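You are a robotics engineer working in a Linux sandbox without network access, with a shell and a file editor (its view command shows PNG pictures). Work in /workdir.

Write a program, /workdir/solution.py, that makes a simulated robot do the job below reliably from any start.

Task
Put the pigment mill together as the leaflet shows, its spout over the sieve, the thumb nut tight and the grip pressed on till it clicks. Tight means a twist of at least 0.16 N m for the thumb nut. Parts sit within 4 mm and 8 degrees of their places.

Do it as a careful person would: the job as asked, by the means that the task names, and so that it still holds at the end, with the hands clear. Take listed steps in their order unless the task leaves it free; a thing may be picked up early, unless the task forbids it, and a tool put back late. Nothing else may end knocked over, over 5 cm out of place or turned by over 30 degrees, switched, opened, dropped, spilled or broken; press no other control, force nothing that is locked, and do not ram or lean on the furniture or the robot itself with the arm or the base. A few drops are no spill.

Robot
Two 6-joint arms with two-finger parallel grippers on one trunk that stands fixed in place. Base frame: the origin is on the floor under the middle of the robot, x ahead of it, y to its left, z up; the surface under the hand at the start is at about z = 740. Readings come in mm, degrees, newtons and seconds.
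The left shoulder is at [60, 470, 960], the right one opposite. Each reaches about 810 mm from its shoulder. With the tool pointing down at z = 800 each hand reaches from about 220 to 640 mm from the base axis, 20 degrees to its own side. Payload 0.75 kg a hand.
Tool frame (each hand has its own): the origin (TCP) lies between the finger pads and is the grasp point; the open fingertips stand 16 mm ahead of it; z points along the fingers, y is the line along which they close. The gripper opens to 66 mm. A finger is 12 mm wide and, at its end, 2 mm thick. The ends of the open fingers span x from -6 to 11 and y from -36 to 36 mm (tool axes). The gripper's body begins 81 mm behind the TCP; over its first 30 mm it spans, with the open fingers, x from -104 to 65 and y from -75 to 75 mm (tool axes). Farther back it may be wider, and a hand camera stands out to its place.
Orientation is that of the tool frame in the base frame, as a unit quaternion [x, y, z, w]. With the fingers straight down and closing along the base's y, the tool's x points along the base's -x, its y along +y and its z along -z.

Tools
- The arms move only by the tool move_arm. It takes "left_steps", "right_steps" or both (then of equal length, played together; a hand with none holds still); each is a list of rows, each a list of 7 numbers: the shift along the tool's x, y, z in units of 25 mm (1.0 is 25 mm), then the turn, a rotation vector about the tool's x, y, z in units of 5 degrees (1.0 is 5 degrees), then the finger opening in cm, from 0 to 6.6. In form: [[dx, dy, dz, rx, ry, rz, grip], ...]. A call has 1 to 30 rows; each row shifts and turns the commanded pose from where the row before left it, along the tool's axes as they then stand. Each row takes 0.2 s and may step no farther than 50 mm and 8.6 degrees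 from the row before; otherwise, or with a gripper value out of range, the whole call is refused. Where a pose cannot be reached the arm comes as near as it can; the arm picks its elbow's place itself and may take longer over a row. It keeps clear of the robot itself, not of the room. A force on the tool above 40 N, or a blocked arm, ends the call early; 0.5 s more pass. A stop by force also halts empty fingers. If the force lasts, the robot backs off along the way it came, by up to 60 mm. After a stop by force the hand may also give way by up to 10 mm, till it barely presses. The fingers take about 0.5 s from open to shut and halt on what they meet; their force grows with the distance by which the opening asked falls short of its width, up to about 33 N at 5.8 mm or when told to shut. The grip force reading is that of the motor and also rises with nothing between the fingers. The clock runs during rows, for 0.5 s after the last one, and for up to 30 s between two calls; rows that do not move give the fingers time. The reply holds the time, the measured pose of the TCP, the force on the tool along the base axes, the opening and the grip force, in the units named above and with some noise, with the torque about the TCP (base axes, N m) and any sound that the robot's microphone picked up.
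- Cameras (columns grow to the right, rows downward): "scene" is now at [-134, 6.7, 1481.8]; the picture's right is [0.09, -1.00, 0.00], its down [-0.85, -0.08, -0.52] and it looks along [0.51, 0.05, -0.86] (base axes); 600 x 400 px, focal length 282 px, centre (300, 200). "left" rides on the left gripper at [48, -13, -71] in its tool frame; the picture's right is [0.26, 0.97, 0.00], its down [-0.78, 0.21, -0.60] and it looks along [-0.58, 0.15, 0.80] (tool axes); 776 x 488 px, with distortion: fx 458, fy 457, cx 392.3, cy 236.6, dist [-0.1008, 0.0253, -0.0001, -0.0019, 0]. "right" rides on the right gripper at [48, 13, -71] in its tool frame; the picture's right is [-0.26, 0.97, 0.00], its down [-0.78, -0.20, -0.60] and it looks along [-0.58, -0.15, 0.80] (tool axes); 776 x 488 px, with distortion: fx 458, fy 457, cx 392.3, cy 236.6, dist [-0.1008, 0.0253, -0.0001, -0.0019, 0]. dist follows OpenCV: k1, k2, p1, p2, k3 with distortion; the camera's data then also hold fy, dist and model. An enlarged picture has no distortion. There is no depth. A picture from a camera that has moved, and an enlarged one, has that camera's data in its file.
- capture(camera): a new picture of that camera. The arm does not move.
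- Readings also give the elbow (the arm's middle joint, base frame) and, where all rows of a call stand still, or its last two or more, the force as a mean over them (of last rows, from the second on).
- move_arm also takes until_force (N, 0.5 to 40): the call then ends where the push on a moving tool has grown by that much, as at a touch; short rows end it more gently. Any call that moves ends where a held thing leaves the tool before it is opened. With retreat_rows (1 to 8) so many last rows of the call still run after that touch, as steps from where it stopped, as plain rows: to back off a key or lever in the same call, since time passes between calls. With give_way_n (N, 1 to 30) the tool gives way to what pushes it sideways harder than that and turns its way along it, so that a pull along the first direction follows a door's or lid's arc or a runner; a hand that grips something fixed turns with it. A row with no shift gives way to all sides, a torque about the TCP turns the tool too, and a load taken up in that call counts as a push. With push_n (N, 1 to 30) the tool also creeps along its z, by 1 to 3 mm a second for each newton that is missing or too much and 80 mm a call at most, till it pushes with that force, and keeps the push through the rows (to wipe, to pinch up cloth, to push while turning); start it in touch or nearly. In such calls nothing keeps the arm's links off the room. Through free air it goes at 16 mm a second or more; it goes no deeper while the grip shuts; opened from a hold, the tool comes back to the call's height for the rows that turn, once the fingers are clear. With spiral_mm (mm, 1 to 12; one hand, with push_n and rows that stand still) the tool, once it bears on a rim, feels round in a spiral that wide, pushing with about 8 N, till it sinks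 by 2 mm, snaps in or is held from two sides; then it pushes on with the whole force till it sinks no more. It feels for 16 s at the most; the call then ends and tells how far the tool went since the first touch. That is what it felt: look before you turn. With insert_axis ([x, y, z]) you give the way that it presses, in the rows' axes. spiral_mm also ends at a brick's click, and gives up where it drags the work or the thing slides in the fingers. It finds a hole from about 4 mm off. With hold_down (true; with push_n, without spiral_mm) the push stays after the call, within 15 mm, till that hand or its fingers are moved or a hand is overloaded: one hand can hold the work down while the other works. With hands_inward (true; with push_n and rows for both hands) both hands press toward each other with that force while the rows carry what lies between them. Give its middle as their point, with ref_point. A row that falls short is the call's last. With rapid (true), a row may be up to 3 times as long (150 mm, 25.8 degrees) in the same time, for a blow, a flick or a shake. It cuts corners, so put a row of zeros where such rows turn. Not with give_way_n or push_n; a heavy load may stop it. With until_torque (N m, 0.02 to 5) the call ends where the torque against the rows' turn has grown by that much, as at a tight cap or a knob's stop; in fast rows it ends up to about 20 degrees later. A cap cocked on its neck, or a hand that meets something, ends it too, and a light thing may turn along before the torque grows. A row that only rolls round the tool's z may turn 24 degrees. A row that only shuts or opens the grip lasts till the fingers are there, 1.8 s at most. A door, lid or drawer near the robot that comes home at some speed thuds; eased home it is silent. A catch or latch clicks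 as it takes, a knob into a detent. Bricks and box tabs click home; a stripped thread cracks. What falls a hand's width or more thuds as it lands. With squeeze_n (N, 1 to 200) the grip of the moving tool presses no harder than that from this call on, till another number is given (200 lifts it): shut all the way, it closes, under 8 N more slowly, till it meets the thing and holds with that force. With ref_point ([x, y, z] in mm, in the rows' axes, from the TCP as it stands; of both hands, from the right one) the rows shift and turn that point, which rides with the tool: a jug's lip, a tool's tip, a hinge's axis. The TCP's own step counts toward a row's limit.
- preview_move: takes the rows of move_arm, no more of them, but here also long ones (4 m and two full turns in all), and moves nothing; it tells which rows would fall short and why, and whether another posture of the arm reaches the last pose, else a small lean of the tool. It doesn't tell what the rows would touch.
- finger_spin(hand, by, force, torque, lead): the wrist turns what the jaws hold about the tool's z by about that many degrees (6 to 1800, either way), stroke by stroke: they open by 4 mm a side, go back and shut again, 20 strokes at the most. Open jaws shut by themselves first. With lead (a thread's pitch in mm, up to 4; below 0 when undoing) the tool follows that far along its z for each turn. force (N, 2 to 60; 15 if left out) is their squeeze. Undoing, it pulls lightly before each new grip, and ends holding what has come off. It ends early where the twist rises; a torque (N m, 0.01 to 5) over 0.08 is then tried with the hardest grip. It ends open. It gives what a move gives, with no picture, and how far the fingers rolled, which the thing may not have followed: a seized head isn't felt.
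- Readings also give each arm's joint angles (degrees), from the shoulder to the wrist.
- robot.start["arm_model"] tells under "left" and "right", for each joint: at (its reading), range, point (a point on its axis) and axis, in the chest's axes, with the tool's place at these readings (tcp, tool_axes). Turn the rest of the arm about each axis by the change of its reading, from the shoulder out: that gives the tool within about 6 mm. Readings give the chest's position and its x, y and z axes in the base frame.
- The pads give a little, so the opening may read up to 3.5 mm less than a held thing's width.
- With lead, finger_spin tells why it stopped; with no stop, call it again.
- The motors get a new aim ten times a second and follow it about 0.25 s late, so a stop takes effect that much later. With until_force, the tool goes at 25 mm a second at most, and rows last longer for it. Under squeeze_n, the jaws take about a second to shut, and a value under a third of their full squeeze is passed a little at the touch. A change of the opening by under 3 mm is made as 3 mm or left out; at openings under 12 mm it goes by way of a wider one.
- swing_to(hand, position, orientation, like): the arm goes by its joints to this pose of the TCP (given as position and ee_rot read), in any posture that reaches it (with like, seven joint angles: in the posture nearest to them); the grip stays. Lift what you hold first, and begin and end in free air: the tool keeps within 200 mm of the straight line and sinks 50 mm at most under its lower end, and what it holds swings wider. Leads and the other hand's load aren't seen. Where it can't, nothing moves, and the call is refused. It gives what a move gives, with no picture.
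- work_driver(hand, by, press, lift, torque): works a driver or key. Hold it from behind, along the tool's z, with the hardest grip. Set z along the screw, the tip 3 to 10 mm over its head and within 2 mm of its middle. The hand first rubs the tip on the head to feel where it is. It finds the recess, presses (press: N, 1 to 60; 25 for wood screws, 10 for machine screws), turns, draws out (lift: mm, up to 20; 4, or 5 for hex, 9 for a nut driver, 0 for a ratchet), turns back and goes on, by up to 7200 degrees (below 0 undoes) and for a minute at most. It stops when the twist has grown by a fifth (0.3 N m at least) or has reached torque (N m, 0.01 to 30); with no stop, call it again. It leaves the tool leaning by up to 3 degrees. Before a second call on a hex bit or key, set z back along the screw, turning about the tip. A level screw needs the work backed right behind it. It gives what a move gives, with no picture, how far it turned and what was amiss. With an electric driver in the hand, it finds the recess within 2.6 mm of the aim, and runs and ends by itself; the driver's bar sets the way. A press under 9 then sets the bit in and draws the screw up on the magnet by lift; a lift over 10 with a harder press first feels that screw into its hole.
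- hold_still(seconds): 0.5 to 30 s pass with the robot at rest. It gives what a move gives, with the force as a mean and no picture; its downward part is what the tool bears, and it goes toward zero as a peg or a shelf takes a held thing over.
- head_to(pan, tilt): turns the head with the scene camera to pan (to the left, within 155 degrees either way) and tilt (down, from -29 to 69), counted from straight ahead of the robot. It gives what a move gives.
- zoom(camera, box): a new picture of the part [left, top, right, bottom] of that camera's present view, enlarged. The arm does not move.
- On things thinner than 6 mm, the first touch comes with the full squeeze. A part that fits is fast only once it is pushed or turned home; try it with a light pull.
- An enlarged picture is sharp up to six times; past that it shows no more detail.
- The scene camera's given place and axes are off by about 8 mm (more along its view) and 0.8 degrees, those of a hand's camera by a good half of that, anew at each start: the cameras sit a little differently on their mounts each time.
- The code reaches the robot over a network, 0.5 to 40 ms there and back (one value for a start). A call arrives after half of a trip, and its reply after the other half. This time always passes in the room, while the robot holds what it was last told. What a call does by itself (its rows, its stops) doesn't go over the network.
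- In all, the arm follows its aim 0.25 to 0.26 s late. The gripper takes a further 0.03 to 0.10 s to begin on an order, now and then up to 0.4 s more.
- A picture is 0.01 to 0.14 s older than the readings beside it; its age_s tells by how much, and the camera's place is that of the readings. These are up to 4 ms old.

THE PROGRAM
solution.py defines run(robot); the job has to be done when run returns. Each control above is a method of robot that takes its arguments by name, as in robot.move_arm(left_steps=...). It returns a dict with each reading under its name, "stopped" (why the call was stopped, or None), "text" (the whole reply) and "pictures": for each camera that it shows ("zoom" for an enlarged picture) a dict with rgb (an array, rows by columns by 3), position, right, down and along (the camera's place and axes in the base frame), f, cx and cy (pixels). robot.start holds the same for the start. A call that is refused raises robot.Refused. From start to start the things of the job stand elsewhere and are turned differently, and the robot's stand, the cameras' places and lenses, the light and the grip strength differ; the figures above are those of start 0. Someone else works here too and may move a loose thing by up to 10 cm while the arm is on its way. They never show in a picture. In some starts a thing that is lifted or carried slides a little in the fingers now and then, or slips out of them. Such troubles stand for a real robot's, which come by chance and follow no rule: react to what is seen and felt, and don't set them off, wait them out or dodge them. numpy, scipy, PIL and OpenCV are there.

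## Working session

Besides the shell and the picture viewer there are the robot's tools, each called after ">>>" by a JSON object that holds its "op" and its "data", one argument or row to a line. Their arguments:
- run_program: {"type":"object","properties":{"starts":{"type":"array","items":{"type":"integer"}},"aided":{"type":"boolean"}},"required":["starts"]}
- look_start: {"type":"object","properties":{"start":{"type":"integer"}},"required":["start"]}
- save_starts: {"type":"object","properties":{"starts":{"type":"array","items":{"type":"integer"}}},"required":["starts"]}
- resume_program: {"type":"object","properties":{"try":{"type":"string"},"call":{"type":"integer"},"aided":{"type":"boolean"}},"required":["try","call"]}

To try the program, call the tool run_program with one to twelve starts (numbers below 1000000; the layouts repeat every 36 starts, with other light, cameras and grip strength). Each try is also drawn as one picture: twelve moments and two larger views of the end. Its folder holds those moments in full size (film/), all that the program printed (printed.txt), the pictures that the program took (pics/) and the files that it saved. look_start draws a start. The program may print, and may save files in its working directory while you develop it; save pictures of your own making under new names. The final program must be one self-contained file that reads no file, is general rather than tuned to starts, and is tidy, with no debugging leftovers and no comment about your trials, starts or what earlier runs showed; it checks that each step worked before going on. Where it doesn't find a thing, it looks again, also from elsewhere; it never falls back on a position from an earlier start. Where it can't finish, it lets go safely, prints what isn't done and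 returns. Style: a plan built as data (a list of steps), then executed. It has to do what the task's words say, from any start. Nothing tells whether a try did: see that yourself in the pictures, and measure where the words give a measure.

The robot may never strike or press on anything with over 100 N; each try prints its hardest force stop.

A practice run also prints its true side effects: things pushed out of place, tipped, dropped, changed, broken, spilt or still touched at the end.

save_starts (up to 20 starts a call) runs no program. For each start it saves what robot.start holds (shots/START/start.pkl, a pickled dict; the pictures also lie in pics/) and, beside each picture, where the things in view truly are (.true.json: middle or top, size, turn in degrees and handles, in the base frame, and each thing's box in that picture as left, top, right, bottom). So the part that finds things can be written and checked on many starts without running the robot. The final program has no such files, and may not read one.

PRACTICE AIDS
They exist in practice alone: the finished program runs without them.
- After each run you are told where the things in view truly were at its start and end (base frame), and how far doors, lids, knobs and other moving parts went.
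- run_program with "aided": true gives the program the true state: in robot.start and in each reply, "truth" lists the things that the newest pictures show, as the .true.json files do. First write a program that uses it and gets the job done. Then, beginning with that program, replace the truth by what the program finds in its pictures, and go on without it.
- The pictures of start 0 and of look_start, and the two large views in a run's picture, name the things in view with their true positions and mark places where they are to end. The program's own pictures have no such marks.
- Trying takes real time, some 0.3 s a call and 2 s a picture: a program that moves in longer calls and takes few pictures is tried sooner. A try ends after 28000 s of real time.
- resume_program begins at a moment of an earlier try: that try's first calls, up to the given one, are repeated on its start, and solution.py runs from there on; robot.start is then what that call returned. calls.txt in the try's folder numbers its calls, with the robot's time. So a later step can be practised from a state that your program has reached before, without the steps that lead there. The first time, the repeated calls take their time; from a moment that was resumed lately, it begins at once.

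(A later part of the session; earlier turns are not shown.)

```bash
cd /workdir && cat src/d_arm.py
```

```text
# ----------------------------------------------------------------------------
# The arms. Their joints are soft, have friction and read a little wrong, so
# each is led past its goal, and the readings are corrected by what the camera sees.
# ----------------------------------------------------------------------------

UPPER_ARM, FOREARM, HAND, ELBOW_SET = 305.85, 300.0, 199.7, 11.227
LOWEST = np.array([-80, -90, 26, -165, 14, -168.0])
HIGHEST = np.array([110, 66.5, 165, 165, 119, 168.0])
PARKED = np.array([0, -42, 115, 0, 105, 0.0])


class Trouble(Exception):
    """Something did not go as planned; the step may be tried again."""


def spins(axis, angles):
    R = np.zeros(np.shape(angles) + (3, 3))
    i, j = (axis + 1) % 3, (axis + 2) % 3
    R[..., axis, axis] = 1
    R[..., i, i] = R[..., j, j] = np.cos(np.radians(angles))
    R[..., j, i] = np.sin(np.radians(angles))
    R[..., i, j] = -R[..., j, i]
    return R


def shoulder_of(side):
    return np.array([60, -470.0 * side, 960])


def forward(side, q):
    """The tool's pose, the elbow and the wrist for joint angles (any number of sets)."""
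    q = np.moveaxis(np.asarray(q, float), -1, 0)
    waist = spins(2, side * q[0])
    elbow = shoulder_of(side) + (waist @ spins(1, q[1] + ELBOW_SET))[..., 2] * UPPER_ARM
    forearm = waist @ spins(1, q[1] + q[2])
    wrist = elbow + forearm[..., 2] * FOREARM
    T = np.zeros(q[0].shape + (4, 4))
    T[..., :3, :3] = forearm @ spins(2, side * q[3]) @ spins(1, q[4]) @ spins(2, side * q[5])
    T[..., :3, 3], T[..., 3, 3] = wrist + T[..., :3, 2] * HAND, 1
    return T, elbow, wrist


def backward(side, T):
    """Joint angles for tool poses; the elbow is straight where they are out of reach."""
    x, y, z = np.moveaxis(T[..., :3, 3] - T[..., :3, 2] * HAND - shoulder_of(side), -1, 0)
    span = np.sqrt(x * x + y * y + z * z)
    waist, slope = np.degrees(np.arctan2(y, x)), np.degrees(np.arctan2(np.hypot(x, y), z))
    upper, lower = (np.degrees(np.arccos(np.clip((a * a + span * span - b * b) / (2 * a * span), -1, 1)))
                    for a, b in ((UPPER_ARM, FOREARM), (FOREARM, UPPER_ARM)))
    M = np.swapaxes(spins(2, waist) @ spins(1, slope + lower), -1, -2) @ T[..., :3, :3]
    wrist = np.degrees([side * np.arctan2(M[..., 1, 2], M[..., 0, 2]), np.arccos(np.clip(M[..., 2, 2], -1, 1)),
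                        side * np.arctan2(M[..., 2, 1], -M[..., 2, 0])])
    return np.stack([side * waist, slope - upper - ELBOW_SET, upper + lower + ELBOW_SET, *wrist], -1)


def strain(q):
    """How awkward postures are: near a joint's end, stretched, or with a straight wrist."""
    room = np.minimum(q - LOWEST, HIGHEST - q)
    cost = (np.maximum(1 - room / (15, 11.5, 43, 40, 16, 30), 0) ** 2) @ (2, 4, 4.7, 2, 2, 2)
    return np.where(room.min(-1) < 0, np.inf, cost)


def within_reach(q):
    return (q > LOWEST - (5, 5, 7, 5, 8, 4)).all() and (q < HIGHEST + 3.5).all()


def eased(count):
    """Shares of a way for so many rows, starting and ending slowly."""
    speed = np.minimum(np.minimum(np.arange(count) + 0.5, count - 0.5 - np.arange(count)), 3)
    return np.cumsum(speed) / speed.sum()


class Arm:
    # Each joint's lag in degrees: a fixed share and a share for each metre of the lever that gravity has on it.
    SAG = np.array([[0, 0.04, -0.1, 0.15, -0.06, 0], [0, -2.5, -1.1, -3.0, -2.5, 0]])
    FRICTION = np.array([[0.26, -0.15, 0.1, 0.14, 0.1, 0.36], [0, 1.73, 1.0, 0, 0, 0]])
    SAG_PER_KG = np.array([0, -2.75, -2.9, -8.5, -3.3, 0])
    CALIBRATION_SPREAD = np.r_[[3.0] * 6, [1.5] * 3, [0.3] * 3, 10, 10, 4, 0.3, 0.3, 0.6]

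    def __init__(self, link, name):
        self.link, self.name, self.side = link, name, -1 if name == "left" else 1
        self.calibration, self.sightings, self.trim = np.zeros(18), [], np.eye(4)
        self.tool = Frame(np.eye(4), shape=Shape())
        for limits in hand_boxes(self.side):
            self.tool.shape.solid(box(*limits))
        self.fingers = [Frame(np.eye(4), parent=self.tool, shape=finger_shape(side)) for side in (-1, 1)]
        self.limb = Shape().solid(box(-38, 38, -38, 38, -40, 335))
        self.held, self.opening, self.push = None, WIDE_OPEN, 0.0
        self.way, self.extra = np.zeros(6), np.zeros((2, 6))
        self.read(link.robot.start)
        self.aim = forward(self.side, self.q)[0]
        picture = link.robot.start["pictures"][name]
        self.camera = Frame(inv(self.aim) @ camera_pose(picture), parent=self.tool)
        self.lens = View(picture, self.camera)

    def read(self, reply):
        """Takes in the readings, using the tool's pose to refine the joint angles."""
        q = np.delete(reply[self.name + "_joint angles"], 2)
        told = pose(reply[self.name + "_position"], Rotation.from_quat(reply[self.name + "_ee_rot"]).as_matrix())
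        poses = forward(self.side, q + 0.01 * np.eye(7, 6, -1))[0]
        weights = np.repeat([0.6, 1.0], 3)
        J = np.array([gap(poses[0], T) for T in poses[1:]]).T * 100 * weights[:, None]
        self.q = q + np.linalg.solve(J.T @ J + np.eye(6), J.T @ (gap(poses[0], told) * weights))
        self.width = reply[self.name + "_width"]
        self.tool.T = self.tool_at(self.q)
        for finger, side in zip(self.fingers, (-1, 1)):
            finger.T = shift(y=side * self.width / 2)

    def corrections(self, calibration=None):
        c = self.calibration if calibration is None else calibration
        shoulder = pose(shoulder_of(self.side))
        return nudge(shoulder, c[12:]) @ inv(shoulder), c[:6], nudge(np.eye(4), c[6:12])

    def tool_at(self, q):
        """Where the tool truly is when the joints read q."""
        base, offsets, tip = self.corrections()
        return self.trim @ base @ forward(self.side, q + offsets)[0] @ tip

    def joints_for(self, T):
        base, offsets, tip = self.corrections()
        return backward(self.side, inv(self.trim @ base) @ T @ inv(tip)) - offsets

    def calibrate(self, seen, focus):
        """Learns from the tool's pose as seen against something at the focus."""
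        self.sightings.append((self.q, seen, pose(focus)))

        def misses(calibration):
            base, offsets, tip = self.corrections(calibration)
            tools = base @ forward(self.side, np.array([s[0] for s in self.sightings]) + offsets)[0] @ tip
            gaps = [gap(mark, T @ inv(true) @ mark) for T, (_, true, mark) in zip(tools, self.sightings)]
            return np.r_[np.ravel(np.array(gaps) / np.repeat([0.5, 0.15], 3)), calibration / self.CALIBRATION_SPREAD]

        result = least_squares(misses, self.calibration, loss="soft_l1", f_scale=2, x_scale=self.CALIBRATION_SPREAD, ftol=1e-4)
        self.calibration, self.trim = result.x, np.eye(4)
        self.tool.T = self.tool_at(self.q)
        log(self.name, 'calibration', self.calibration, 'rms', np.sqrt((result.fun[:-18].reshape(-1, 6) ** 2).mean(0)) * np.repeat([0.5, 0.15], 3))  #DEV

    def set_trim(self, seen):
        """Makes the model agree with the tool's pose as seen, for the small moves that follow."""
        self.trim = seen @ inv(self.tool_at(self.q)) @ self.trim
        self.tool.T = self.tool_at(self.q)

    def feelers(self, q, opening, load=None):
        """Points on the arm and on a load (given in the tool's frame) for each posture, with their radii."""
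        q = np.atleast_2d(q)
        tools = self.tool_at(q)
        own = gripper_feelers(self.side, opening)
        if load is not None:
            own = np.vstack([own, np.insert(load, 3, 1.0, 1)])
        _, elbow, wrist = forward(self.side, q + self.calibration[:6])
        joints = (np.broadcast_to(shoulder_of(self.side), elbow.shape), elbow, wrist)
        limbs = [a + t * (b - a) for a, b in zip(joints, joints[1:]) for t in np.linspace(0.25, 1, 7)]
        points = own[:, :3] @ np.swapaxes(tools[:, :3, :3], 1, 2) + tools[:, None, :3, 3]
        return np.concatenate([points, np.stack(limbs, 1)], 1), np.r_[own[:, 3], np.full(len(limbs), 52.0)]

    def bodies(self, q=None):
        """The arm as solid things, as it stands or at joint angles q."""
        _, elbow, wrist = forward(self.side, (self.q if q is None else q) + self.calibration[:6])
        limbs = [Frame(pose(a) @ turn_onto(UP, b - a), shape=self.limb) for a, b in ((shoulder_of(self.side), elbow), (elbow, wrist))]
        if q is None:
            return [self.tool, *self.fingers, *limbs]
        tool = Frame(self.tool_at(q), shape=self.tool.shape)
        return [tool, *(Frame(f.T, parent=tool, shape=f.shape) for f in self.fingers), *limbs]

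    def lead(self, q):
        """How far the command has to run ahead for the joints to slide on at q."""
        heights = forward(self.side, q + np.eye(7, 6, -1))[0][:, 2, 3]
        lever = (heights[0] - heights[1:]) / np.radians(1000)
        sag = self.SAG[0] + lever * (self.SAG[1] + self.SAG_PER_KG * ((self.held.mass if self.held else 0) - self.push / 9.8))
        friction = np.maximum(self.FRICTION[0] + np.abs(lever) * self.FRICTION[1], 0.1)
        return sag + friction * self.way + self.extra[0] + (self.extra[1] - self.extra[0]) * (self.way + 1) / 2

    def rows_to(self, target):
        """The rows that take the commanded pose to the target."""
        step = gap(self.aim, target)
        count = int(max(norm(step[:3]) / 48, norm(step[3:]) / 8.3)) + 1
        rows, start = [], self.aim
        for i in range(1, count + 1):
            relative = inv(self.aim) @ nudge(start, step * i / count)
            row = np.round(np.r_[relative[:3, 3] / 25, rotvec(relative) / 5], 2)
            rows.append(row.tolist() + [round(float(self.opening) / 10, 2)])
            self.aim = self.aim @ nudge(np.eye(4), row * np.repeat([25, 5], 3))
        return rows

    def follow(self, path, rest=0, learn=True, **options):
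        """Runs the joints through the path, one entry a row, then rests for some rows."""
        if not all(within_reach(q) for q in path[-1:]):
            raise Trouble(f"the {self.name} arm cannot reach that")
        rows, last = [], self.q
        first = last  #DEV
        for q in path:
            self.way = np.clip(self.way + (q - last) / 0.04, -1, 1)
            rows += self.rows_to(forward(self.side, q + self.lead(q))[0])
            last = q
        rows += [[0.0] * 6 + [float(self.opening) / 10]] * rest
        for i in range(0, len(rows), 30):
            reply = self.link.call("move_arm", **{self.name + "_steps": rows[i:i + 30]}, **options)
            if reply["stopped"] and "until_torque" in options:
                return reply
            if reply["stopped"]:
                self.take_stock()
                raise Trouble(f"the {self.name} arm was stopped: {reply['stopped']}")
        miss = last - self.q
        if np.abs(miss).max() > 4:
            log('fell short', miss, reply['text'][-600:])  #DEV
            self.take_stock()
            raise Trouble(f"the {self.name} arm fell short")
        if len(path): DEV.setdefault('lag', []).append((self.side, self.q, lag(self), self.way, last - first, self.held and (self.held.name, self.held.centre), learn, np.r_[reply[self.name + '_force'], reply[self.name + '_ft_torque']], self.push))  #DEV
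        if learn and len(path):
            self.extra += np.clip(miss, -0.5, 0.5) * (np.abs(self.way) == 1) * (0.16 + 0.08 * np.outer((-1, 1), self.way))
        return reply

    def take_stock(self):
        """Sets the commanded pose to where the arm is."""
        self.way, self.push = np.zeros(6), 0.0
        self.aim = forward(self.side, self.q + self.lead(self.q))[0]
        try:
            self.link.call("swing_to", hand=self.name, position=self.aim[:3, 3].tolist(), like=np.insert(self.q, 2, 0).tolist(),
                           orientation=Rotation.from_matrix(self.aim[:3, :3]).as_quat().tolist())
        except Trouble:
            self.link.call("hold_still", seconds=0.5)

    def run(self, corners, pace=1.0, rest=2):
        """Goes through joint postures, easing into each."""
        path, last = [], self.q
        for q in corners:
            tools = self.tool_at(np.linspace(last, q, 9))
            steps = np.array([gap(a, b) for a, b in zip(tools, tools[1:])]) * 8
            rows = max(norm(steps[:, :3], axis=1).max() / 36, norm(steps[:, 3:], axis=1).max() / 7.5, np.abs(q - last).max() / 9)
            path += [last + t * (q - last) for t in eased(int(rows / pace) + 3)]
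            last = q
        self.follow(path, rest)

    def line(self, target, step=8.0, rest=1, learn=True, **options):
        """Goes straight to a tool pose, by at most step mm a row."""
        start = self.tool_at(self.q)
        way = gap(start, target)
        count = int(max(norm(way[:3]) / step, norm(way[3:]) / (0.4 * step))) + 2
        path = self.joints_for(np.array([nudge(start, way * t) for t in eased(count)]))
        return self.follow(path, rest, learn, **options)

    def settle(self, target, within=0.7, tries=4, step=8.0):
        """Goes straight to a tool pose in free air and corrects what is left."""
        for _ in range(tries):
            self.line(target, step)
            miss = gap(self.tool.T, target)
            log('  settle', miss)  #DEV
            if norm(miss[:3]) < within and norm(miss[3:]) < within:
                break

    def grip(self, opening, rest=1, **options):
        self.opening = opening
        return self.follow([], rest, **options)

    def look(self):
        return View(self.link.picture(self.name), self.camera)

    def close_up(self, target, radius):
        """An enlarged picture of the ball of this radius around the target."""
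        size = self.lens.size
        half = min(radius * self.lens.f[0] / norm(target - self.camera.world[:3, 3]) / size[1], 0.5) * size
        middle = np.clip(self.lens.pixels(target), half, size - half)
        return View(self.link.picture(self.name, np.r_[middle - half, middle + half]), self.camera)


class Link:
    """The way to the robot; it hands each reply's readings to the arms."""

    def __init__(self, robot):
        self.robot = robot
        self.arms = [Arm(self, name) for name in ("left", "right")]
        self.clicks = 0

    def call(self, control, **arguments):
        try:
            reply = getattr(self.robot, control)(**arguments)
        except self.robot.Refused as refusal:
            raise Trouble(f"{control} was refused: {refusal}") from refusal
        if "left_position" in reply:
            for arm in self.arms:
                arm.read(reply)
        self.clicks += bool(re.search("heard.*(click|snap)", reply["text"]))
        dev_reply(control, arguments, reply)  #DEV
        return reply

    def picture(self, camera, box=None):
        if box is None:
            return self.call("capture", camera=camera)["pictures"][camera]
        return self.call("zoom", camera=camera, box=[float(v) for v in box])["pictures"]["zoom"]
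```

```bash
cd /workdir && cat src/c_shapes.py
```

```text
# ----------------------------------------------------------------------------
# The mill, its surroundings and the gripper. The stand's frame has its origin
# on the spindle at the board's top, and x toward the ring.
# ----------------------------------------------------------------------------

TABLE_HEIGHT = 740.0
TABLE_FRONT = 225.0
BOARD_THICKNESS = 12.0
BOARD = rectangle(-365, 435, -180, 120)
RING = (88.3, 0.0)
PIN = (-78.6, 0.0)
SPINDLE_TOP = 167.0
PIN_TOP = 36.0
THREAD_START = 8.4
PITCH = 1.25
WIDE_OPEN = 66.0
CRANK_RESTS = ((241, 256, 38, 92, 0, 10), (339, 354, 38, 92, 0, 10))

# Brightness, redness and yellowness, as against the board. Shiny parts mirror other colours, too.
TABLE_TONE = (0.03, 0.165, 0.295)
TONES = {"cup": (0.05, -0.08, -0.14), "sieve": (-0.1, 0.11, 0.47), "pan": (-0.33, 0.43, 0.39),
         "bed stone": (-0.05, -0.08, -0.17), "runner stone": (-0.3, 0.46, 0.14), "crank": (-0.75, -0.08, -0.2),
         "collar": (-0.18, 0.15, 0.54), "thumb nut": (0.0, -0.08, -0.19), "grip": (-0.08, 0.225, 0.345)}
SHINE = {"sieve": 0.45, "thumb nut": 0.2}


def box(x0, x1, y0, y1, z0, z1):
    return bore(rectangle(x0, x1, y0, y1), z0, z1)


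def stand_shape():
    s = Shape().prism(rectangle(-54.6, 134.7, -54.5, 54.5), 0, 10.4, top=0.4, foot=0.4, sides=0)
    s.lathe([(31.1, 11.8), (31.1, 17.2)], [1, 1], RING, bore(polygon(26.05, 20) + RING, 0, 30))
    s.circle(26.05, 17.2, RING).circle(26.05, 11.8, RING)
    s.lathe([(34, 11.8), (19.25, 23), (19.25, 65.8), (32, 65.8), (32, 69.8)], [0.5, 1, 0, 1, 1])
    s.prism(square(16), 69.8, 97).loop(at_height(square(12), 100), 0.5)
    s.solid(np.vstack([at_height(square(16), 97), at_height(square(12), 100)]))
    return s.lathe([(3.68, 100), (3.68, 164.7), (2.6, SPINDLE_TOP)], [0, 0, 2], weight=2.5)


def bracket_shape():
    s = Shape()
    for (x, dx), dy in itertools.product(((-56.3, -1), (136.6, 1)), (-1, 1)):
        angle = (x, 56.25 * dy) + np.array([(10.1, 10.1), (-25, 10.1), (-25, 0), (0, 0), (0, -25), (10.1, -25)]) * (dx, dy)
        s.loop(at_height(angle, 6)).loop(at_height(angle, 0), 0.5)
        s.block(angle[[0, 1, 2, 3]], 0, 6).block(angle[[0, 3, 4, 5]], 0, 6)
    return s


def board_shape():
    return Shape().prism(BOARD, -BOARD_THICKNESS, 0, foot=0.5, sides=0)


def keep_out_shape():
    """The crank's rests, and room left to the leaflet behind the board and to the clutter beside it."""
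    s = Shape().solid(box(*CRANK_RESTS[0])).solid(box(*CRANK_RESTS[1]))
    s.solid(np.vstack([at_height(rectangle(-220, 300, 200, 420), -12), at_height(rectangle(-220, 300, 255, 420), 265)]))
    return s.solid(np.vstack([at_height(rectangle(-900, -435, -190, 200), -12), at_height(rectangle(-900, -490, -130, 140), 130)]))


def ground(points):
    """The height of what bears things at these points, all in the board's frame."""
    x, y, height = points[..., 0], points[..., 1], np.full(points.shape[:-1], -BOARD_THICKNESS)
    for x0, x1, y0, y1, _, top in ((*BOARD[:2, 0], *BOARD[1:3, 1], 0, 0), (-55, 135, -55, 55, 0, 11), *CRANK_RESTS):
        height[(x > x0 + 2) & (x < x1 - 2) & (y > y0 + 2) & (y < y1 - 2)] = top
    return height


def cup_shape():
    s = Shape().lathe([(25.25, 0), (25.25, 33.6)], [0.4, 1], hollow=bore(polygon(22, 20), 3.5, 60))
    return s.circle(22, 33.6).circle(22, 3.5, weight=0.2)


def sieve_shape():
    s = Shape().lathe([(20.6, 0), (20.6, 7.1), (26.1, 7.1), (26.1, 20.1)], [1, 0, 1, 1], hollow=bore(polygon(22.6, 20), 9.2, 60))
    return s.circle(22.6, 20.1).circle(22.6, 9.3, weight=0.7)


PAN_CORNERS = np.linspace(14, 346, 19)


def pan_shape():
    s = Shape()
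    arc = np.c_[np.cos(np.radians(PAN_CORNERS)), np.sin(np.radians(PAN_CORNERS))]
    for corners, weight in ((at_height(arc * 52.5, 22.95), 1), (at_height(arc * 49.25, 22.95), 0.6), (at_height(arc * 49.25, 5.1), 0.6),
                            (at_height(polygon(51.7, 72), 0)[3:-2], 0.8)):
        for a, b in zip(corners, corners[1:]):
            s.line(a, b, weight)
    for side in (-1, 1):
        outer, inner = 14.5 * side, 11.6 * side
        for y, z in ((outer, 0), (outer, 19.65), (inner, 19.65), (inner, 5.1)):
            s.line((52, y, z), (78.25, y, z), 1.6)
        s.line((78.25, outer, 0), (78.25, outer, 19.65)).line((78.25, inner, 5.1), (78.25, inner, 19.65))
    s.line((78.25, -14.5, 0), (78.25, 14.5, 0)).line((78.25, -11.6, 5.1), (78.25, 11.6, 5.1))
    s.solid(box(50, 78.25, -14.5, 14.5, 0, 19.65), box(0, 99, -11.6, 11.6, 5.1, 60))
    s.block(arc * 52.5, 0, 22.95, bore(arc * 49.25, 5.1, 60))
    return s.loop(at_height(square(17), 5.1), 1.5).loop(at_height(square(17), 0), 1.5)


def bed_stone_shape():
    s = Shape().lathe([(29.1, 0), (29.1, 30.7), (28.05, 31.3)], [1, 1, 0.6])
    return s.loop(at_height(square(16.65), 31.3), 2.5).loop(at_height(square(16.65), 0), 1.5)


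def runner_shape():
    s = Shape().lathe([(29.0, 0), (29.0, 23.95)], [1, 1]).circle(4.4, 0)
    return s.prism(square(23.6), 23.95, 33.85, foot=0.5, sides=0.5).loop(at_height(square(10), 33.85))


def crank_shape():
    s = Shape().prism(square(37.95), 0, 11.7, hollow=bore(square(25.2), -9, 30))
    s.loop(at_height(square(25.2), 11.7)).loop(at_height(square(25.2), 0))
    s.prism(rectangle(-88.4, -18.95, -9, 9), 0, 11.2)
    s.solid(box(18.95, 26, -9, 9, 0, 11.2))
    s.lathe([(15.95, 0), (15.95, 14.2), (10, 17.5)], [1, 0.4, 0], (39.6, 0))
    return s.lathe([(3.95, 11.2), (3.95, 33), (1.9, PIN_TOP)], [0, 0, 1], PIN, weight=2)


def collar_shape():
    return Shape().lathe([(17.12, 0), (17.12, 13.95)], [1, 1]).circle(4.4, 13.95).circle(4.4, 0)


def nut_shape():
    s = Shape().prism(polygon(16.3, 12), 5, 17.1, sides=0.15).circle(4.1, 17.1, weight=2.5).circle(4.1, 0, weight=2.5)
    return s.lathe([(9.3, 0), (9.3, 5)], [1, 0])


def grip_shape():
    return Shape().lathe([(11.1, 0), (11.15, 24), (13.6, 32.6), (13.55, 44.6), (7.85, 50.6)], [1, 0, 0, 0.4, 0.7]).circle(4.3, 0)


BLADE_TIP = at_height(rectangle(-2.8, 7.1, 0, 1.75), 16)
BLADE_ROOT = at_height(rectangle(-21.2, 17.1, 5.1, 24.5), -35)
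FINGER_ROOT = (-28, 23, 5, 30, -70, -30)


def finger_shape(side):
    """The finger on this side of the tool's y, measured from its pad."""
    tip, root = BLADE_TIP * (1, side, 1), BLADE_ROOT * (1, side, 1)
    s = Shape().line(tip[1], tip[0]).line(tip[0], root[0]).line(tip[1], tip[2]).line(tip[2], 0.2 * tip[2] + 0.8 * root[2])
    s.solid(np.vstack([tip, root])).solid(box(*FINGER_ROOT) * (1, side, 1))
    s.slack = -0.6
    return s


def hand_boxes(side):
    """The rail, the motor, the camera and the bracket opposite it, in the tool's frame."""
    return [(-26, 26, -76, 76, -100, -70), (-30, 30, -28, 28, -165, -100),
            (26, 68, 13 * side - 16, 13 * side + 16, -90, -60), (-112, -30, -30, 30, -150, -100)]


def skin(x0, x1, y0, y1, z0, z1, spacing=15):
    """Points spread over the faces of a box."""
    lines = [np.linspace(a, b, int(np.ceil((b - a) / spacing)) + 1) for a, b in ((x0, x1), (y0, y1), (z0, z1))]
    points = np.stack(np.meshgrid(*lines), -1).reshape(-1, 3)
    return points[((points == points.min(0)) | (points == points.max(0))).any(1)]


def gripper_feelers(side, opening):
    """Points on the gripper, each with the room that it wants around it."""
    tip, root = (np.vstack([quad, (quad + np.roll(quad, 1, 0))[1::2] / 2]) for quad in (BLADE_TIP, BLADE_ROOT))
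    finger = [np.c_[tip + t * (root - tip), np.full(6, 0.3 + 2.5 * t)] for t in (0, 0.12, 0.25, 0.45, 0.7, 1)]
    finger = np.vstack(finger + [np.insert(skin(*FINGER_ROOT, spacing=18), 3, 4, 1)]) + (0, opening / 2, 0, 0)
    hand = np.insert(np.vstack([skin(*b) for b in hand_boxes(side)]), 3, 8, 1)
    return np.vstack([finger, finger * (1, -1, 1, 1), hand])


def tool_turn(azimuth, tilt):
    """The tool pointing down, then tilted toward the azimuth with its camera underneath."""
    return rz(azimuth) @ ry(-tilt) @ ry(180)


def grasp_at(point, azimuth, tilt, pad):
    """The tool's pose with a point between its pads, pad mm beyond the tool's origin."""
    return shift(*point) @ tool_turn(azimuth, tilt) @ shift(-1.5, 0, -pad)


class Part(Frame):
    """A part of the mill, with its place on the stand and the ways to hold it.

    seat: its foot in the stand's frame. base: the part that locates it there, if not the stand.
    symmetry: the turn after which it is the same, 0 if round. play: how far it can sit off its seat (mm, degrees).
    entry: how far above the seat it begins to fit closely; clear: where it is free of everything.
    holds: (point between the pads, tool azimuths, how far out on the fingers that point lies), the preferred first.
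    width: between the pads."""

    def __init__(self, name, shape, mass, seat, base, symmetry, play, entry, clear, width, holds):
        super().__init__(np.eye(4), shape=shape)
        self.name, self.mass, self.seat, self.base = name, mass, shift(*seat), base
        self.symmetry, self.play, self.entry, self.clear = symmetry, play, entry, clear
        self.height = shape.corners[:, 2].max()
        self.radius = norm(shape.corners[:, :2], axis=1).max()
        self.girth = shape.corners[:, 1].max()
        self.middle = np.array([0, 0, self.height / 2])
        self.width, self.opening = width, min(width + 16, WIDE_OPEN)
        self.hold, _, self.pad = holds[0]
        self.found = self.on_mill = self.seated = False
        self.missed_at, self.taken_from, self.moves_left = [], None, 3
        grasps, kinds, costs = [], [], []
        for i, (point, azimuths, pad) in enumerate(holds):
            for azimuth, tilt in itertools.product(azimuths, np.arange(-135, 136, 7.5)):
                grasps.append(grasp_at(point, azimuth, tilt, pad))
                kinds.append((i, tilt, azimuth % symmetry if symmetry else 0))
                costs.append(0.8 * (pad != self.pad or point[2] != self.hold[2]))
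        self.grasps, self.grasp_costs = np.array(grasps), np.array(costs)
        self.kinds = np.unique(np.round(kinds, 3), axis=0, return_inverse=True)[1].ravel()

    @property
    def centre(self):
        return apply(self.world, self.middle)

    def nearest(self, target):
        """The target, turned about its axis as far toward the part's present turn as its symmetry allows."""
        yaw = twist(inv(target) @ self.world)
        return target @ rz(round(yaw / self.symmetry) * self.symmetry if self.symmetry else yaw)


def mill_parts():
    facets = (PAN_CORNERS[2:-1] + PAN_CORNERS[1:-2]) / 2
    rim = [(apply(rz(a), (50.2, 0, 15)), (a - 90, a + 90), 9) for a in facets]

    def across(*places, azimuths=range(0, 360, 15)):
        return [((0, 0, z), azimuths, pad) for z, pad in places]

    def spindle(z):
        return SPINDLE_TOP - z

    parts = [
        Part("cup", cup_shape(), 0.04, (*RING, 11.8), None, 0, (0.5, 1), 5.4, 5.4, 50.5, across((22, 4), (25, 10))),
        Part("sieve", sieve_shape(), 0.04, (*RING, 38.5), "cup", 0, (1.0, 1), 7.1, 7.1, 52, across((15, 10.5), (16.5, 13), (11, 12))),
        Part("pan", pan_shape(), 0.15, (0, 0, 70.1), None, 360, (0.3, 2), 29.9, spindle(70.1), 3.3, rim),
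        Part("bed stone", bed_stone_shape(), 0.22, (0, 0, 75.7), None, 90, (0.25, 1), 24.3, spindle(75.7), 58, across((21, 4), (23, 10))),
        Part("runner stone", runner_shape(), 0.2, (0, 0, 107), None, 90, (0.4, 3), spindle(107), spindle(107), 58, across((15, 7), (17, 11))),
        Part("crank", crank_shape(), 0.15, (0, 0, 131.1), "runner stone", 360, (0.7, 3), 9.8, spindle(131.1), 38, across((9.5, 12), azimuths=(0, 180))),
        Part("collar", collar_shape(), 0.09, (0, 0, 143.1), None, 0, (0.35, 1), spindle(143.1), spindle(143.1), 34, across((9.5, 12), (11, 13.5))),
        Part("thumb nut", nut_shape(), 0.07, (0, 0, 157), None, 0, (0.2, 5), spindle(157), spindle(157), 31.5, across((11.5, 10.5), (13, 13))),
        Part("grip", grip_shape(), 0.02, (*PIN, 142.8), "crank", 0, (0.7, 1), PIN_TOP - 11.7, PIN_TOP - 11.7, 22.2,
             across((15, 9), (15, 12), azimuths=range(0, 360, 10))),
    ]
    return {part.name: part for part in parts}
```

```bash
cd /workdir && cat src/f_find.py; cat dev/hooks.py; cat dev/e1.py
```

```text
# ----------------------------------------------------------------------------
# Finding the stand and the parts
# ----------------------------------------------------------------------------


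SURROUNDS = 135.0


class Search:
    """Looks for loose parts in one view: for patches that stand out from the wood, then for the parts' edges there."""

    CELL = 2.5

    def __init__(self, bench, view):
        self.bench, self.view, self.eye = bench, view, view.frame.world[:3, 3]
        lines = (np.arange(low - SURROUNDS, high + SURROUNDS, self.CELL) for low, high in zip(BOARD.min(0), BOARD.max(0)))
        grid = np.insert(np.stack(np.meshgrid(*lines), -1), 2, 8, -1)
        self.points = apply(bench.board.world, grid)
        pixels = view.pixels(self.points)
        self.tones, self.seen = view.sample(view.tones, pixels), view.inside(pixels)
        beyond = (np.abs(grid[..., :2] - BOARD.mean(0)) - np.ptp(BOARD, axis=0) / 2).max(-1)
        grain = median_filter(self.tones[:, ::4], size=(1, 31, 1)).repeat(4, 1)[:, :grid.shape[1]]
        oddness = (((self.tones - grain) / (0.2, 0.04, 0.06)) ** 2).sum(-1)
        self.oddness = oddness / (1 + oddness)
        self.odds = self.seen * self.odds_at(self.points)
        near = self.seen & (beyond < 40)
        bare = (self.tones - (ground(grid) < 0)[..., None] * TABLE_TONE)[near][::7]
        bare = bare[visible_from(self.eye, self.points[near][::7], self.screens())]
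        self.board_tone = np.median(bare, axis=0) if len(bare) else np.median(view.tones[::9, ::9], axis=(0, 1)) - TABLE_TONE

    def odds_at(self, points):
        """Less than one behind the board, where the leaflet shows pictures of the parts."""
        x, y, _ = np.moveaxis(apply(inv(self.bench.board.world), points), -1, 0)
        return 1 - np.interp(y, (125, 165), (0, 0.5)) * (np.abs(x - 30) < 230)

    def screens(self, part=None):
        return [thing for thing in self.bench.solids() + [self.bench.deck, self.bench.brackets] if thing not in (part, self.bench.board)]

    def likeness(self, tones, part):
        """How much more like the part than like the board or the table these tones are, from 0 to 1."""
        def like(tone, spread):
            return np.exp(-0.5 * (((tones - self.board_tone - tone) / spread) ** 2).sum(-1))

        own = like(TONES[part.name], (0.55 if part.name in SHINE else 0.38, 0.045, 0.07) + np.abs(TONES[part.name]) * (0, 0.12, 0.15))
        return own / (own + 2 * like(0, (0.5, 0.028, 0.04)) + 2 * like(TABLE_TONE, (0.5, 0.03, 0.06)) + 0.1)

    def blobs(self, part, count):
        """The points at which a patch of the part's size stands out most, the more so if it has its colour."""
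        like = self.likeness(self.tones, part) * (0.5 + self.oddness) + self.oddness * (0.7 if part.name in SHINE else 0.1)
        like = np.float32(like * self.odds)
        some = np.nonzero(like > 0.05)
        like[some] *= visible_from(self.eye, self.points[some], self.screens(part))
        size = int((max(part.girth, part.height / 2) + 4) / self.CELL)
        disc = cv2.getStructuringElement(cv2.MORPH_ELLIPSE, (2 * size + 1,) * 2)
        contrast = cv2.filter2D(cv2.GaussianBlur(like, (0, 0), 1.5), -1, disc / disc.sum()) - 0.8 * cv2.GaussianBlur(like, (0, 0), 1.8 * size)
        peaks = contrast >= cv2.dilate(contrast, disc)
        peaks &= contrast > 0.025
        return self.points[peaks][np.argsort(-contrast[peaks])[:count]]

    def postures(self, part, point, step):
        """The ways in which a part may lie at a point, each with a handicap for being unusual."""
        rolls = part.name == "grip"
        upright = [(rz(yaw), 0.05 * rolls) for yaw in range(0, max(part.symmetry, 1), step)]
        if part.on_mill:
            tipped = [(turn(15 * hinge) @ R, 0.03) for R, _ in upright[::3] for hinge in at_height(polygon(1, 6), 0)]
            return [(R, 0.0) for R, _ in upright] + tipped
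        lying = [(rz(yaw) @ rx(90), 0.04 * (not rolls)) for yaw in range(0, 360, 18)]
        postures = upright + lying + [(R @ rx(180), 0.07) for R, _ in upright]
        steepest = np.degrees(np.arcsin(min(BOARD_THICKNESS / part.girth, 0.7)))
        board = self.bench.board.world
        for axis, side in itertools.product((0, 1), (-1, 1)):
            if abs(side * apply(inv(board), point)[axis] - (side * BOARD[:, axis]).max()) < max(part.radius, part.height) + 15:
                hinge = np.cross(UP, board[:3, axis] * side) * steepest
                postures += [(turn(hinge * share) @ R, 0.01) for R, _ in (lying if rolls else upright) for share in (0.5, 0.85)]
        return postures

    def leanings(self, part):
        """The ways in which a part may lean on something else."""
        sides, tilts = (6, (20, 45)) if part.symmetry == 360 else (10, (15, 32, 50, 68))
        turned = [rz(yaw) @ rx(flip) for yaw in range(0, max(part.symmetry, 1), 30) for flip in (0, 180)[:1 + (part.symmetry < 360)]]
        return [(turn(tilt * hinge) @ R, 0.03 + 0.05 * (R[2, 2] < 0)) for R in turned for tilt in tilts for hinge in at_height(polygon(1, sides), 0)]

    def let_rest(self, part):
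        """Moves a part along the line of sight till it lies on the ground, or over its seat if it is on the mill."""
        ray = part.centre - self.eye
        if part.on_mill:
            off = (self.bench.seat(part)[:3, 3] - part.centre)[:2]
            part.T = pose(ray * (off @ ray[:2]) / (ray[:2] @ ray[:2] + 0.01 * ray @ ray)) @ part.T
            return
        moves = np.outer(np.arange(-50, 50, 0.7), ray / ray[2])
        points = apply(inv(self.bench.board.world), apply(part.T, part.shape.skin) + moves[:, None])
        part.T = pose(moves[((points[..., 2] - ground(points)).min(1) > -0.7).argmax()]) @ part.T

    def shown(self, part, points):
        """The tones at those of the points that are in view."""
        pixels = self.view.pixels(points)
        keep = self.view.inside(pixels) & visible_from(self.eye, points, self.screens(part))
        return self.view.sample(self.view.tones, pixels[:, None])[keep, 0]

    def share_in_view(self, part):
        return len(self.shown(part, apply(part.world, part.shape.skin))) / len(part.shape.skin)

    def refine(self, part):
        """Refines a part's pose; returns how well its edges and its colour match."""
        view, things = self.view, self.screens(part) + [self.bench.board]
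        coarse = view.f[0] / norm(part.centre - self.eye) * np.array([4, 2.5, 1.5])
        fit([(view, part)], {part: (3, 3, 3, 5, 5, 5)}, things, coarse.round(), most=200)
        self.let_rest(part)
        edges = fit([(view, part)], {part: (2, 2, 0.5, 2, 2, 2)}, things, (3, 2), most=200)[0][0]
        skin = apply(part.T, part.shape.skin)
        middle, rim = skin.mean(0), skin[ConvexHull(view.pixels(skin), qhull_options="QJ").vertices]
        inner, outer = self.shown(part, middle + 0.8 * (skin - middle)), self.shown(part, middle + 1.35 * (rim - middle))
        if len(inner) < 0.25 * len(skin) or not len(outer) or (part.on_mill and self.bench.height(part) < -4):
            return 0.0
        colour = self.likeness(inner, part).mean() - max(self.likeness(outer, part).mean() - 0.3, 0)
        DEV['judge'] = np.array([edges, colour, len(inner) / len(skin)])  #DEV
        return edges * min(0.4 + SHINE.get(part.name, 0) + 1.2 * colour, 1) * min(0.7 + 0.5 * len(inner) / len(skin), 1)

    def match_near(self, part, point, reach, postures=None):
        """The best (score, pose) for a part whose middle is within reach mm of a point."""
        view, things, trials, results = self.view, self.screens(part), [], [(0.0, part.T)]
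        pixel, pixels = view.pixels(point), reach * view.f[0] / norm(point - self.eye)
        for R, handicap in postures or self.postures(part, point, 15):
            part.T = pose(point) @ R @ pose(-part.middle)
            for score, _, offset in matches(view, part, things, pixels, step=4 if reach > 5 else 2):
                trials.append((score - handicap, handicap, pose(level_point(view, pixel + offset, point[2]) - point) @ part.T))
        for _, handicap, T in sorted(trials, key=lambda trial: -trial[0])[:5]:
            part.T = T
            self.let_rest(part)
            score = self.refine(part) * self.odds_at(part.centre) ** 0.35 - handicap
            results.append((score * 0.8 ** sum(norm(part.centre - place) < 15 for place in part.missed_at), part.T))
            DEV.setdefault('res', []).append((results[-1][0], DEV.get('judge'), part.T))  #DEV
        return max(results, key=lambda result: result[0])

    def find(self, part, wanted, least=0.5):
        """Looks for a part all over the view. One that is wanted now may have dropped onto the mill or onto something else."""
        known, results = part.T, [(0.0, part.T, False)]
        part.on_mill = wanted
        for height in sorted({0, part.entry, part.clear}) if wanted else ():
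            results.append((*self.match_near(part, apply(self.bench.seat(part), part.middle + height * UP), 14), True))
        part.on_mill = False
        points = self.blobs(part, 8)
        crowded = clearance(points[:, None], np.array([max(part.radius, part.height / 2)]), self.bench.clutter(part)) < 15
        for point, postures in [(point, None) for point in points] + [(point, self.leanings(part)) for point in points[crowded][:3 * wanted]]:
            if max(result[0] for result in results) < 0.7:
                results.append((*self.match_near(part, point, 6 + 0.7 * part.radius, postures), False))
        score, T, part.on_mill = max(results, key=lambda result: result[0])
        if score > 0.4:
            point = apply(T, part.middle)
            postures = self.postures(part, point, 5) + [(turn(8 * hinge) @ pose(R=T[:3, :3]), 0.03) for hinge in at_height(polygon(1, 6), 0)]
            score, T = max((score, T), self.match_near(part, point, 4, postures), key=lambda result: result[0])
        part.found = score > least
        part.T = T if part.found else known
        DEV['score'] = score  #DEV
        log('find', part.name, round(score, 2), part.centre, lean(part.T).round(), 'mill' * part.on_mill)  #DEV

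    def confirm(self, part):
        """Whether a part still lies about where it was, or is hidden there."""
        known = part.T
        if self.share_in_view(part) < 0.6:
            return True
        score, moved = self.refine(part), gap(known @ pose(part.middle), part.T @ pose(part.middle))
        log('confirm', part.name, round(score, 2), moved) if score < 0.6 or norm(moved[:3]) > 4 else None  #DEV
        if score < 0.55 or (norm(moved[:3]) < 4 and norm(moved[3:]) < 15):
            part.T = known
        return score >= 0.55


class Lookout:
    """Uses the head's camera to find the stand and the loose parts."""

    TILE = np.array([99, 66])

    def __init__(self, bench):
        self.bench, self.link, self.eye, self.wide = bench, bench.link, None, None

    def turn_head(self, pan, tilt):
        self.link.call("head_to", pan=float(pan), tilt=float(tilt))
        picture = self.link.picture("scene")
        self.eye = Frame(camera_pose(picture))
        self.wide = View(picture, self.eye)

    def enlarged(self, points):
        """A view of these points, pieced together from enlarged pictures."""
        pixels = self.wide.pixels(points)
        counts = np.minimum(np.ceil(np.ptp(pixels, axis=0) / self.TILE), self.wide.size // self.TILE).astype(int)
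        corner = np.clip(np.round((pixels.min(0) + pixels.max(0) - counts * self.TILE) / 2), 0, self.wide.size - counts * self.TILE)
        tiles = [[self.link.picture("scene", np.r_[corner + self.TILE * (i, j), corner + self.TILE * (i + 1, j + 1)])
                  for i in range(counts[0])] for j in range(counts[1])]
        picture = {**tiles[0][0], "rgb": np.vstack([np.hstack([tile["rgb"] for tile in row]) for row in tiles])}
        return View(picture, self.eye)

    def close_up(self, target):
        return self.enlarged(target + np.array([(-1, -1, 0), (1, 1, 0)]))

    def work_area(self):
        edge = BOARD + np.sign(BOARD) * SURROUNDS
        return apply(self.bench.board.world, np.vstack([at_height(edge, -BOARD_THICKNESS), at_height(edge, 30), (0, 0, 200)]))

    def guess_stand(self, view, yaws):
        """The likeliest poses of the board with the stand on it."""
        board, stand = self.bench.board, self.bench.stand
        height, guesses = TABLE_HEIGHT + BOARD_THICKNESS, []
        for x, y, yaw in itertools.product((400, 500, 600, 700), range(-300, 301, 100), yaws):
            board.T = stand.T = shift(x, y, height) @ rz(yaw)
            origin = view.pixels(stand.T[:3, 3])
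            reach = norm(view.pixels(stand.T[:3, 3] + (0, 65, 0)) - origin)
            scores = sum(share * slide(view, *outline(view, body, (), 3, 120)[1:], reach, 2)
                         for body, share in ((stand, 0.4), (self.bench.brackets, 0.4), (board, 0.2)))
            score, offset = best_shifts(scores, 2, 1)[0]
            guesses.append((score, pose(level_point(view, origin + offset, height)) @ rz(yaw)))
        return [T for _, T in sorted(guesses, key=lambda guess: -guess[0])[:3]]

    def fit_stand(self, view, reaches, depths=(0,)):
        """Corrects the head camera's pose by the stand and the board; returns how well they match."""
        bench, start, results = self.bench, self.eye.T, []
        bodies = [bench.stand, bench.brackets, bench.board]
        for depth in depths:
            self.eye.T = pose(depth * unit(bench.stand.T[:3, 3] - start[:3, 3])) @ start
            scores = fit([(view, body) for body in bodies], {self.eye: (15, 2.5)}, bodies, reaches, most=250)
            results.append((np.mean([score for score, _ in scores]), self.eye.T))
        score, self.eye.T = max(results, key=lambda result: result[0])
        log('fit_stand', np.array([r[0] for r in results]))  #DEV
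        return score

    def find_stand(self):
        bench = self.bench
        for pan, tilt, spread in ((0, 50, 10), (0, 44, 40), (15, 50, 40), (-15, 50, 40)):
            self.turn_head(pan, tilt)
            told = self.eye.T
            corners = self.wide.pixels(box(300, 750, -550, 550, 750, 850))
            view = View(self.link.picture("scene", np.clip(np.r_[corners.min(0), corners.max(0)], 0, np.tile(self.wide.size, 2))), self.eye)
            for T in self.guess_stand(view, -90 + np.arange(-spread, spread + 1, 5)):
                bench.board.T, bench.stand.T, self.eye.T = T, T, told
                self.fit_stand(view, (8, 6, 4, 3, 2), depths=range(-45, 46, 15))
                close = self.enlarged(self.work_area())
                score = self.fit_stand(close, (10, 8, 6, 4, 2, 2), depths=(-8, 0, 8))
                dev_draw('stand', close, [bench.stand, bench.brackets, bench.board], (), (score,))  #DEV
                if score > 0.55:
                    self.anchor(told)
                    bench.fixtures += [bench.board, bench.brackets, bench.stand, Frame(np.eye(4), bench.board, keep_out_shape())]
                    return
        raise Trouble("the stand was not found")

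    def anchor(self, told):
        """Moves the camera and the stand together, level, to agree with the line that the camera is said to look along."""
        step = gap(self.eye.T, told)
        step[:3] -= 0.9 * told[:3, 2] * step[2] / told[2, 2]
        move = nudge(self.eye.T, step * (1, 1, 0, 0, 0, 0.5)) @ inv(self.eye.T)
        for frame in (self.eye, self.bench.board, self.bench.stand):
            frame.T = move @ frame.T
        log('stand', self.bench.stand.T[:3, 3], heading(self.bench.stand.T[:3, 0]), 'eye', gap(told, self.eye.T))  #DEV

    def find_parts(self, wanted=None):
        """Looks again for each loose part that is not where it was. The wanted one may have dropped onto the mill."""
        search = Search(self.bench, self.enlarged(self.work_area()))
        for body, others in ((self.bench.board, [self.bench.brackets]), (self.bench.stand, [])):
            before = body.T  #DEV
            fit([(search.view, thing) for thing in [body] + others], {body: (1.5, 1.5, 0.01, 0.01, 0.01, 0.5)}, search.screens(), (6, 4, 2, 2))
            log('slid', gap(before, body.T)) if norm(gap(before, body.T)) > 0.3 else None  #DEV
        loose = sorted((part for part in self.bench.parts.values() if not part.seated), key=lambda part: -part.radius)
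        for part in loose:
            part.found = part.found and search.confirm(part)
        for part in loose:
            if not part.found:
                search.find(part, part is wanted)
        dev_draw('parts', search.view, [part for part in loose if part.found], ())  #DEV



# ---------------- DEV HOOKS ----------------
import pickle, time, os, traceback, sys
np.set_printoptions(precision=2, suppress=True, linewidth=250)
DEV = dict(n=0, calls=0, t=0, truth={}, log=None, t0=time.time(), draw=True)
def log(*a):
    if DEV['log'] is None: DEV['log'] = open('log.txt', 'w')
    print(f"[{DEV['calls']} {DEV['t']:.0f}s {time.time()-DEV['t0']:.0f}]", *a, file=DEV['log'], flush=True)
def dev_reply(control, arguments, reply):
    DEV['calls'] += 1; DEV['t'] = reply.get('t', DEV['t']); DEV['last'] = reply
    for t in reply.get('truth', []): DEV['truth'][t['name']] = t
    extra = [l for l in reply['text'].split('\n') if not l.startswith(('t:', 'left', 'right', 'chest', 'head'))]
    if control not in ('capture', 'zoom') and (extra or reply['stopped']): log('REPLY', control, reply['stopped'], extra)
def dev_save(tag, data):
    DEV['n'] += 1; pickle.dump(data, open(f"{DEV['n']:03d}_{tag}.pkl", 'wb'))
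def dev_draw(tag, view, bodies, things, info=''):
    DEV['n'] += 1
    if info != '': log(f"#{DEV['n']}", tag, *[np.round(x, 2) for x in info])
    if not DEV['draw']: return
    k = 2 if view.size[0] < 1000 else 1
    im = cv2.resize(np.ascontiguousarray(view.rgb), None, fx=k, fy=k, interpolation=cv2.INTER_CUBIC)
    for i, b in enumerate(bodies):
        for p in outline(view, b, things, spacing=6, most=700)[1]:
            cv2.circle(im, tuple(np.round(((p + .5) * k - .5) * 8).astype(int).tolist()), 10, (0, 255, 0) if i == 0 else (0, 255, 255), -1, cv2.LINE_AA, 3)
    os.makedirs('v', exist_ok=True); cv2.imwrite(f"v/{DEV['n']:03d}_{tag.replace(' ', '_')}.jpg", im[..., ::-1], [1, 88])
TRUE = {'cup': 'china cup', 'sieve': 'brass sieve', 'pan': 'copper pan', 'bed stone': 'grey bed stone', 'runner stone': 'red runner stone', 'crank': 'crank arm', 'collar': 'brass collar', 'thumb nut': 'thumb nut', 'grip': 'wooden grip'}
def true_pose(part, t, az=0):
    c = part.shape.corners; mid = (c.min(0) + c.max(0)) / 2
    return pose(t['centre']) @ (rz(az) @ ry(t['tilt']) @ rz(-az) if t['tilt'] else np.eye(4)) @ rz(t['yaw']) @ pose(-mid)
def dev_view(png, frame, f, c, dist, size):
    if png is None:
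        v = View.__new__(View); v.__dict__.update(frame=frame, f=f, centre=c, dist=dist, size=size, maps={}); return v
    return View(dict(rgb=cv2.imdecode(png, 1), f=f[0], fy=f[1], cx=c[0] + .5, cy=c[1] + .5, dist=dist), frame)
class P(pickle.Pickler):
    keep = ()
    def persistent_id(s, o):
        if o is DEV['robot']: return 'robot'
    def reducer_override(s, o):
        if type(o) is View: return dev_view, (cv2.imencode('.png', o.rgb)[1] if any(o is v for v in s.keep) else None, o.frame, o.f, o.centre, o.dist, o.size)
        if type(o) is Part: return Part.__new__, (Part,), {k: v for k, v in o.__dict__.items() if k not in ('grasps', 'kinds', 'grasp_costs', 'shape')}
        return NotImplemented
def dev_dump(path, data, views=()):
    import types
    m = types.ModuleType('<run_path>'); m.__dict__.update(globals()); sys.modules['<run_path>'] = m
    p = P(open(path, 'wb')); p.keep = views; p.dump(data)
def dev_case(f, arm, part, views, rough):
    if not DEV['draw']: return
    os.makedirs('c', exist_ok=True); dev_dump(f"c/{DEV['calls']:04d}_{part.name.replace(' ', '_')}.pkl", (f, arm, part, views, rough, DEV['truth']), views)
def freshen(f):
    fresh = mill_parts()
    for n, p in f.parts.items():
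        for k, v in fresh[n].__dict__.items():
            if k not in ('T', 'parent', 'found', 'seated', 'on_mill', 'missed_at', 'taken_from') or k not in p.__dict__: p.__dict__[k] = v
    f.bench.stand.shape = stand_shape()
    return f
class U(pickle.Unpickler):
    def persistent_load(s, pid): return DEV['robot']
    def find_class(s, m, n): return globals()[n] if m == '<run_path>' else super().find_class(m, n)
def checkpoint(f, tag):
    dev_dump(f"ck_{tag.replace(' ', '_')}.pkl", (f, DEV['calls'], DEV['truth'])); log('CHECKPOINT', tag, DEV['calls'])
def restore(path):
    f, DEV['calls'], DEV['truth'] = U(open(path, 'rb')).load()
    for a in f.arms: a.read(DEV['robot'].start)
    return freshen(f)
def lag(a): return backward(a.side, a.aim) - a.q
def main(robot, body):
    DEV['robot'] = robot
    for t in robot.start.get('truth', []): DEV['truth'][t['name']] = t
    try: body(robot)
    except Exception: log(traceback.format_exc()); print(traceback.format_exc()[-200:])
    pickle.dump(DEV.get('lag', []), open('lag.pkl', 'wb'))
def run(robot): main(robot, body)
def dev_truth(f, part):
    T = DEV['truth']; t = T.get(TRUE[part.name])
    if t is None or 'mill stand' not in T: return ''
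    s = T['mill stand']; S = pose(s['centre']) @ rz(s['yaw']) @ shift(-40, 0, -83)
    c = part.shape.corners; mine = inv(f.bench.stand.world) @ part.world
    return f"true {apply(inv(S), t['centre'])} yaw {wrap(t['yaw'] - s['yaw'], part.symmetry or 360):.0f} tilt {t['tilt']} | mine {apply(mine, (c.min(0) + c.max(0)) / 2)} yaw {wrap(heading(mine[:3, 0]), part.symmetry or 360):.1f} tilt {lean(mine):.1f}"
def body(robot):
    execute(Fitter(robot), PLAN)
```

```bash
cd /workdir && awk -F'[][ ]' '$2>=195 && $2<=215' runs/027_start77/log.txt | cut -c1-260; grep -n "find pan\|confirm pan" runs/027_start77/log.txt | head -8 | cut -c1-200; ls runs/027_start77 | head -30
```

```text
[196 300s 456] #59 hand pan 0.84 [ 0.35 -0.02 -1.44 -0.8  -0.01  1.07]
[199 313s 472] #60 hand pan 0.89 [ 0.16  0.07 -0.15 -0.28  0.05 -0.1 ]
[200 315s 474]   settle [-2.03  2.21 -5.14  0.67  0.37  0.22]
[201 316s 477]   settle [-1.97  2.27 -4.84  0.62  0.45  0.22]
[204 322s 486] REPLY move_arm None ['heard: thud']
[204 322s 487] route pan 2.88 [(2.88, 'left')] [[328.0, 228.0, 740.0], [579.0, 96.0, 822.0]]
[204 322s 487]  grasp left z [-0.32  0.39 -0.87] -> [ 0.49  0.08 -0.87] q [51.2  42.49 91.53 -0.07 75.55  0.12] [  40.91   44.8    67.94  -29.55   50.38 -113.92] skew 0.0
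[206 328s 494] #61 spot pan 0.25 [  14.65  -19.81    4.9    -5.76    2.96 -119.11]
[206 328s 494]    true [-680. -462. -741.] yaw 113 tilt 0 | mine [-102.25 -234.57    4.32] yaw 0.3 tilt 5.4
[206 328s 494] TROUBLE place (<<run_path>.Fitter object at 0x7f56ac9b5e80>, 'pan') the pan is not where it was 
[210 337s 499] CHECKPOINT trouble210 210
8:[25 13s 50] find pan 0.82 [680.63 353.38 762.93] 0.0 
129:[218 337s 515] find pan 0.17 [327.87 228.44 751.4 ] 0.0 
130:[220 353s 531] find pan 0.09 [327.87 228.44 751.4 ] 0.0 
131:[222 360s 540] find pan 0.17 [327.87 228.44 751.4 ] 0.0 
132:[226 374s 562] find pan 0.13 [327.87 228.44 751.4 ] 0.0 
133:[230 390s 577] find pan 0.14 [327.87 228.44 751.4 ] 0.0 
134:[232 399s 591] find pan 0.1 [327.87 228.44 751.4 ] 0.0 
135:[236 417s 608] find pan 0.09 [327.87 228.44 751.4 ] 0.0 
c
calls.txt
ck_1.pkl
ck_2.pkl
ck_3.pkl
ck_4.pkl
ck_5.pkl
ck_6.pkl
ck_trouble210.pkl
ck_trouble244.pkl
ck_trouble278.pkl
ck_trouble312.pkl
ck_trouble346.pkl
ck_trouble380.pkl
ck_trouble414.pkl
ck_trouble448.pkl
ck_trouble482.pkl
film
film.png
lag.pkl
log.txt
pics
printed.txt
solution.py
v
```

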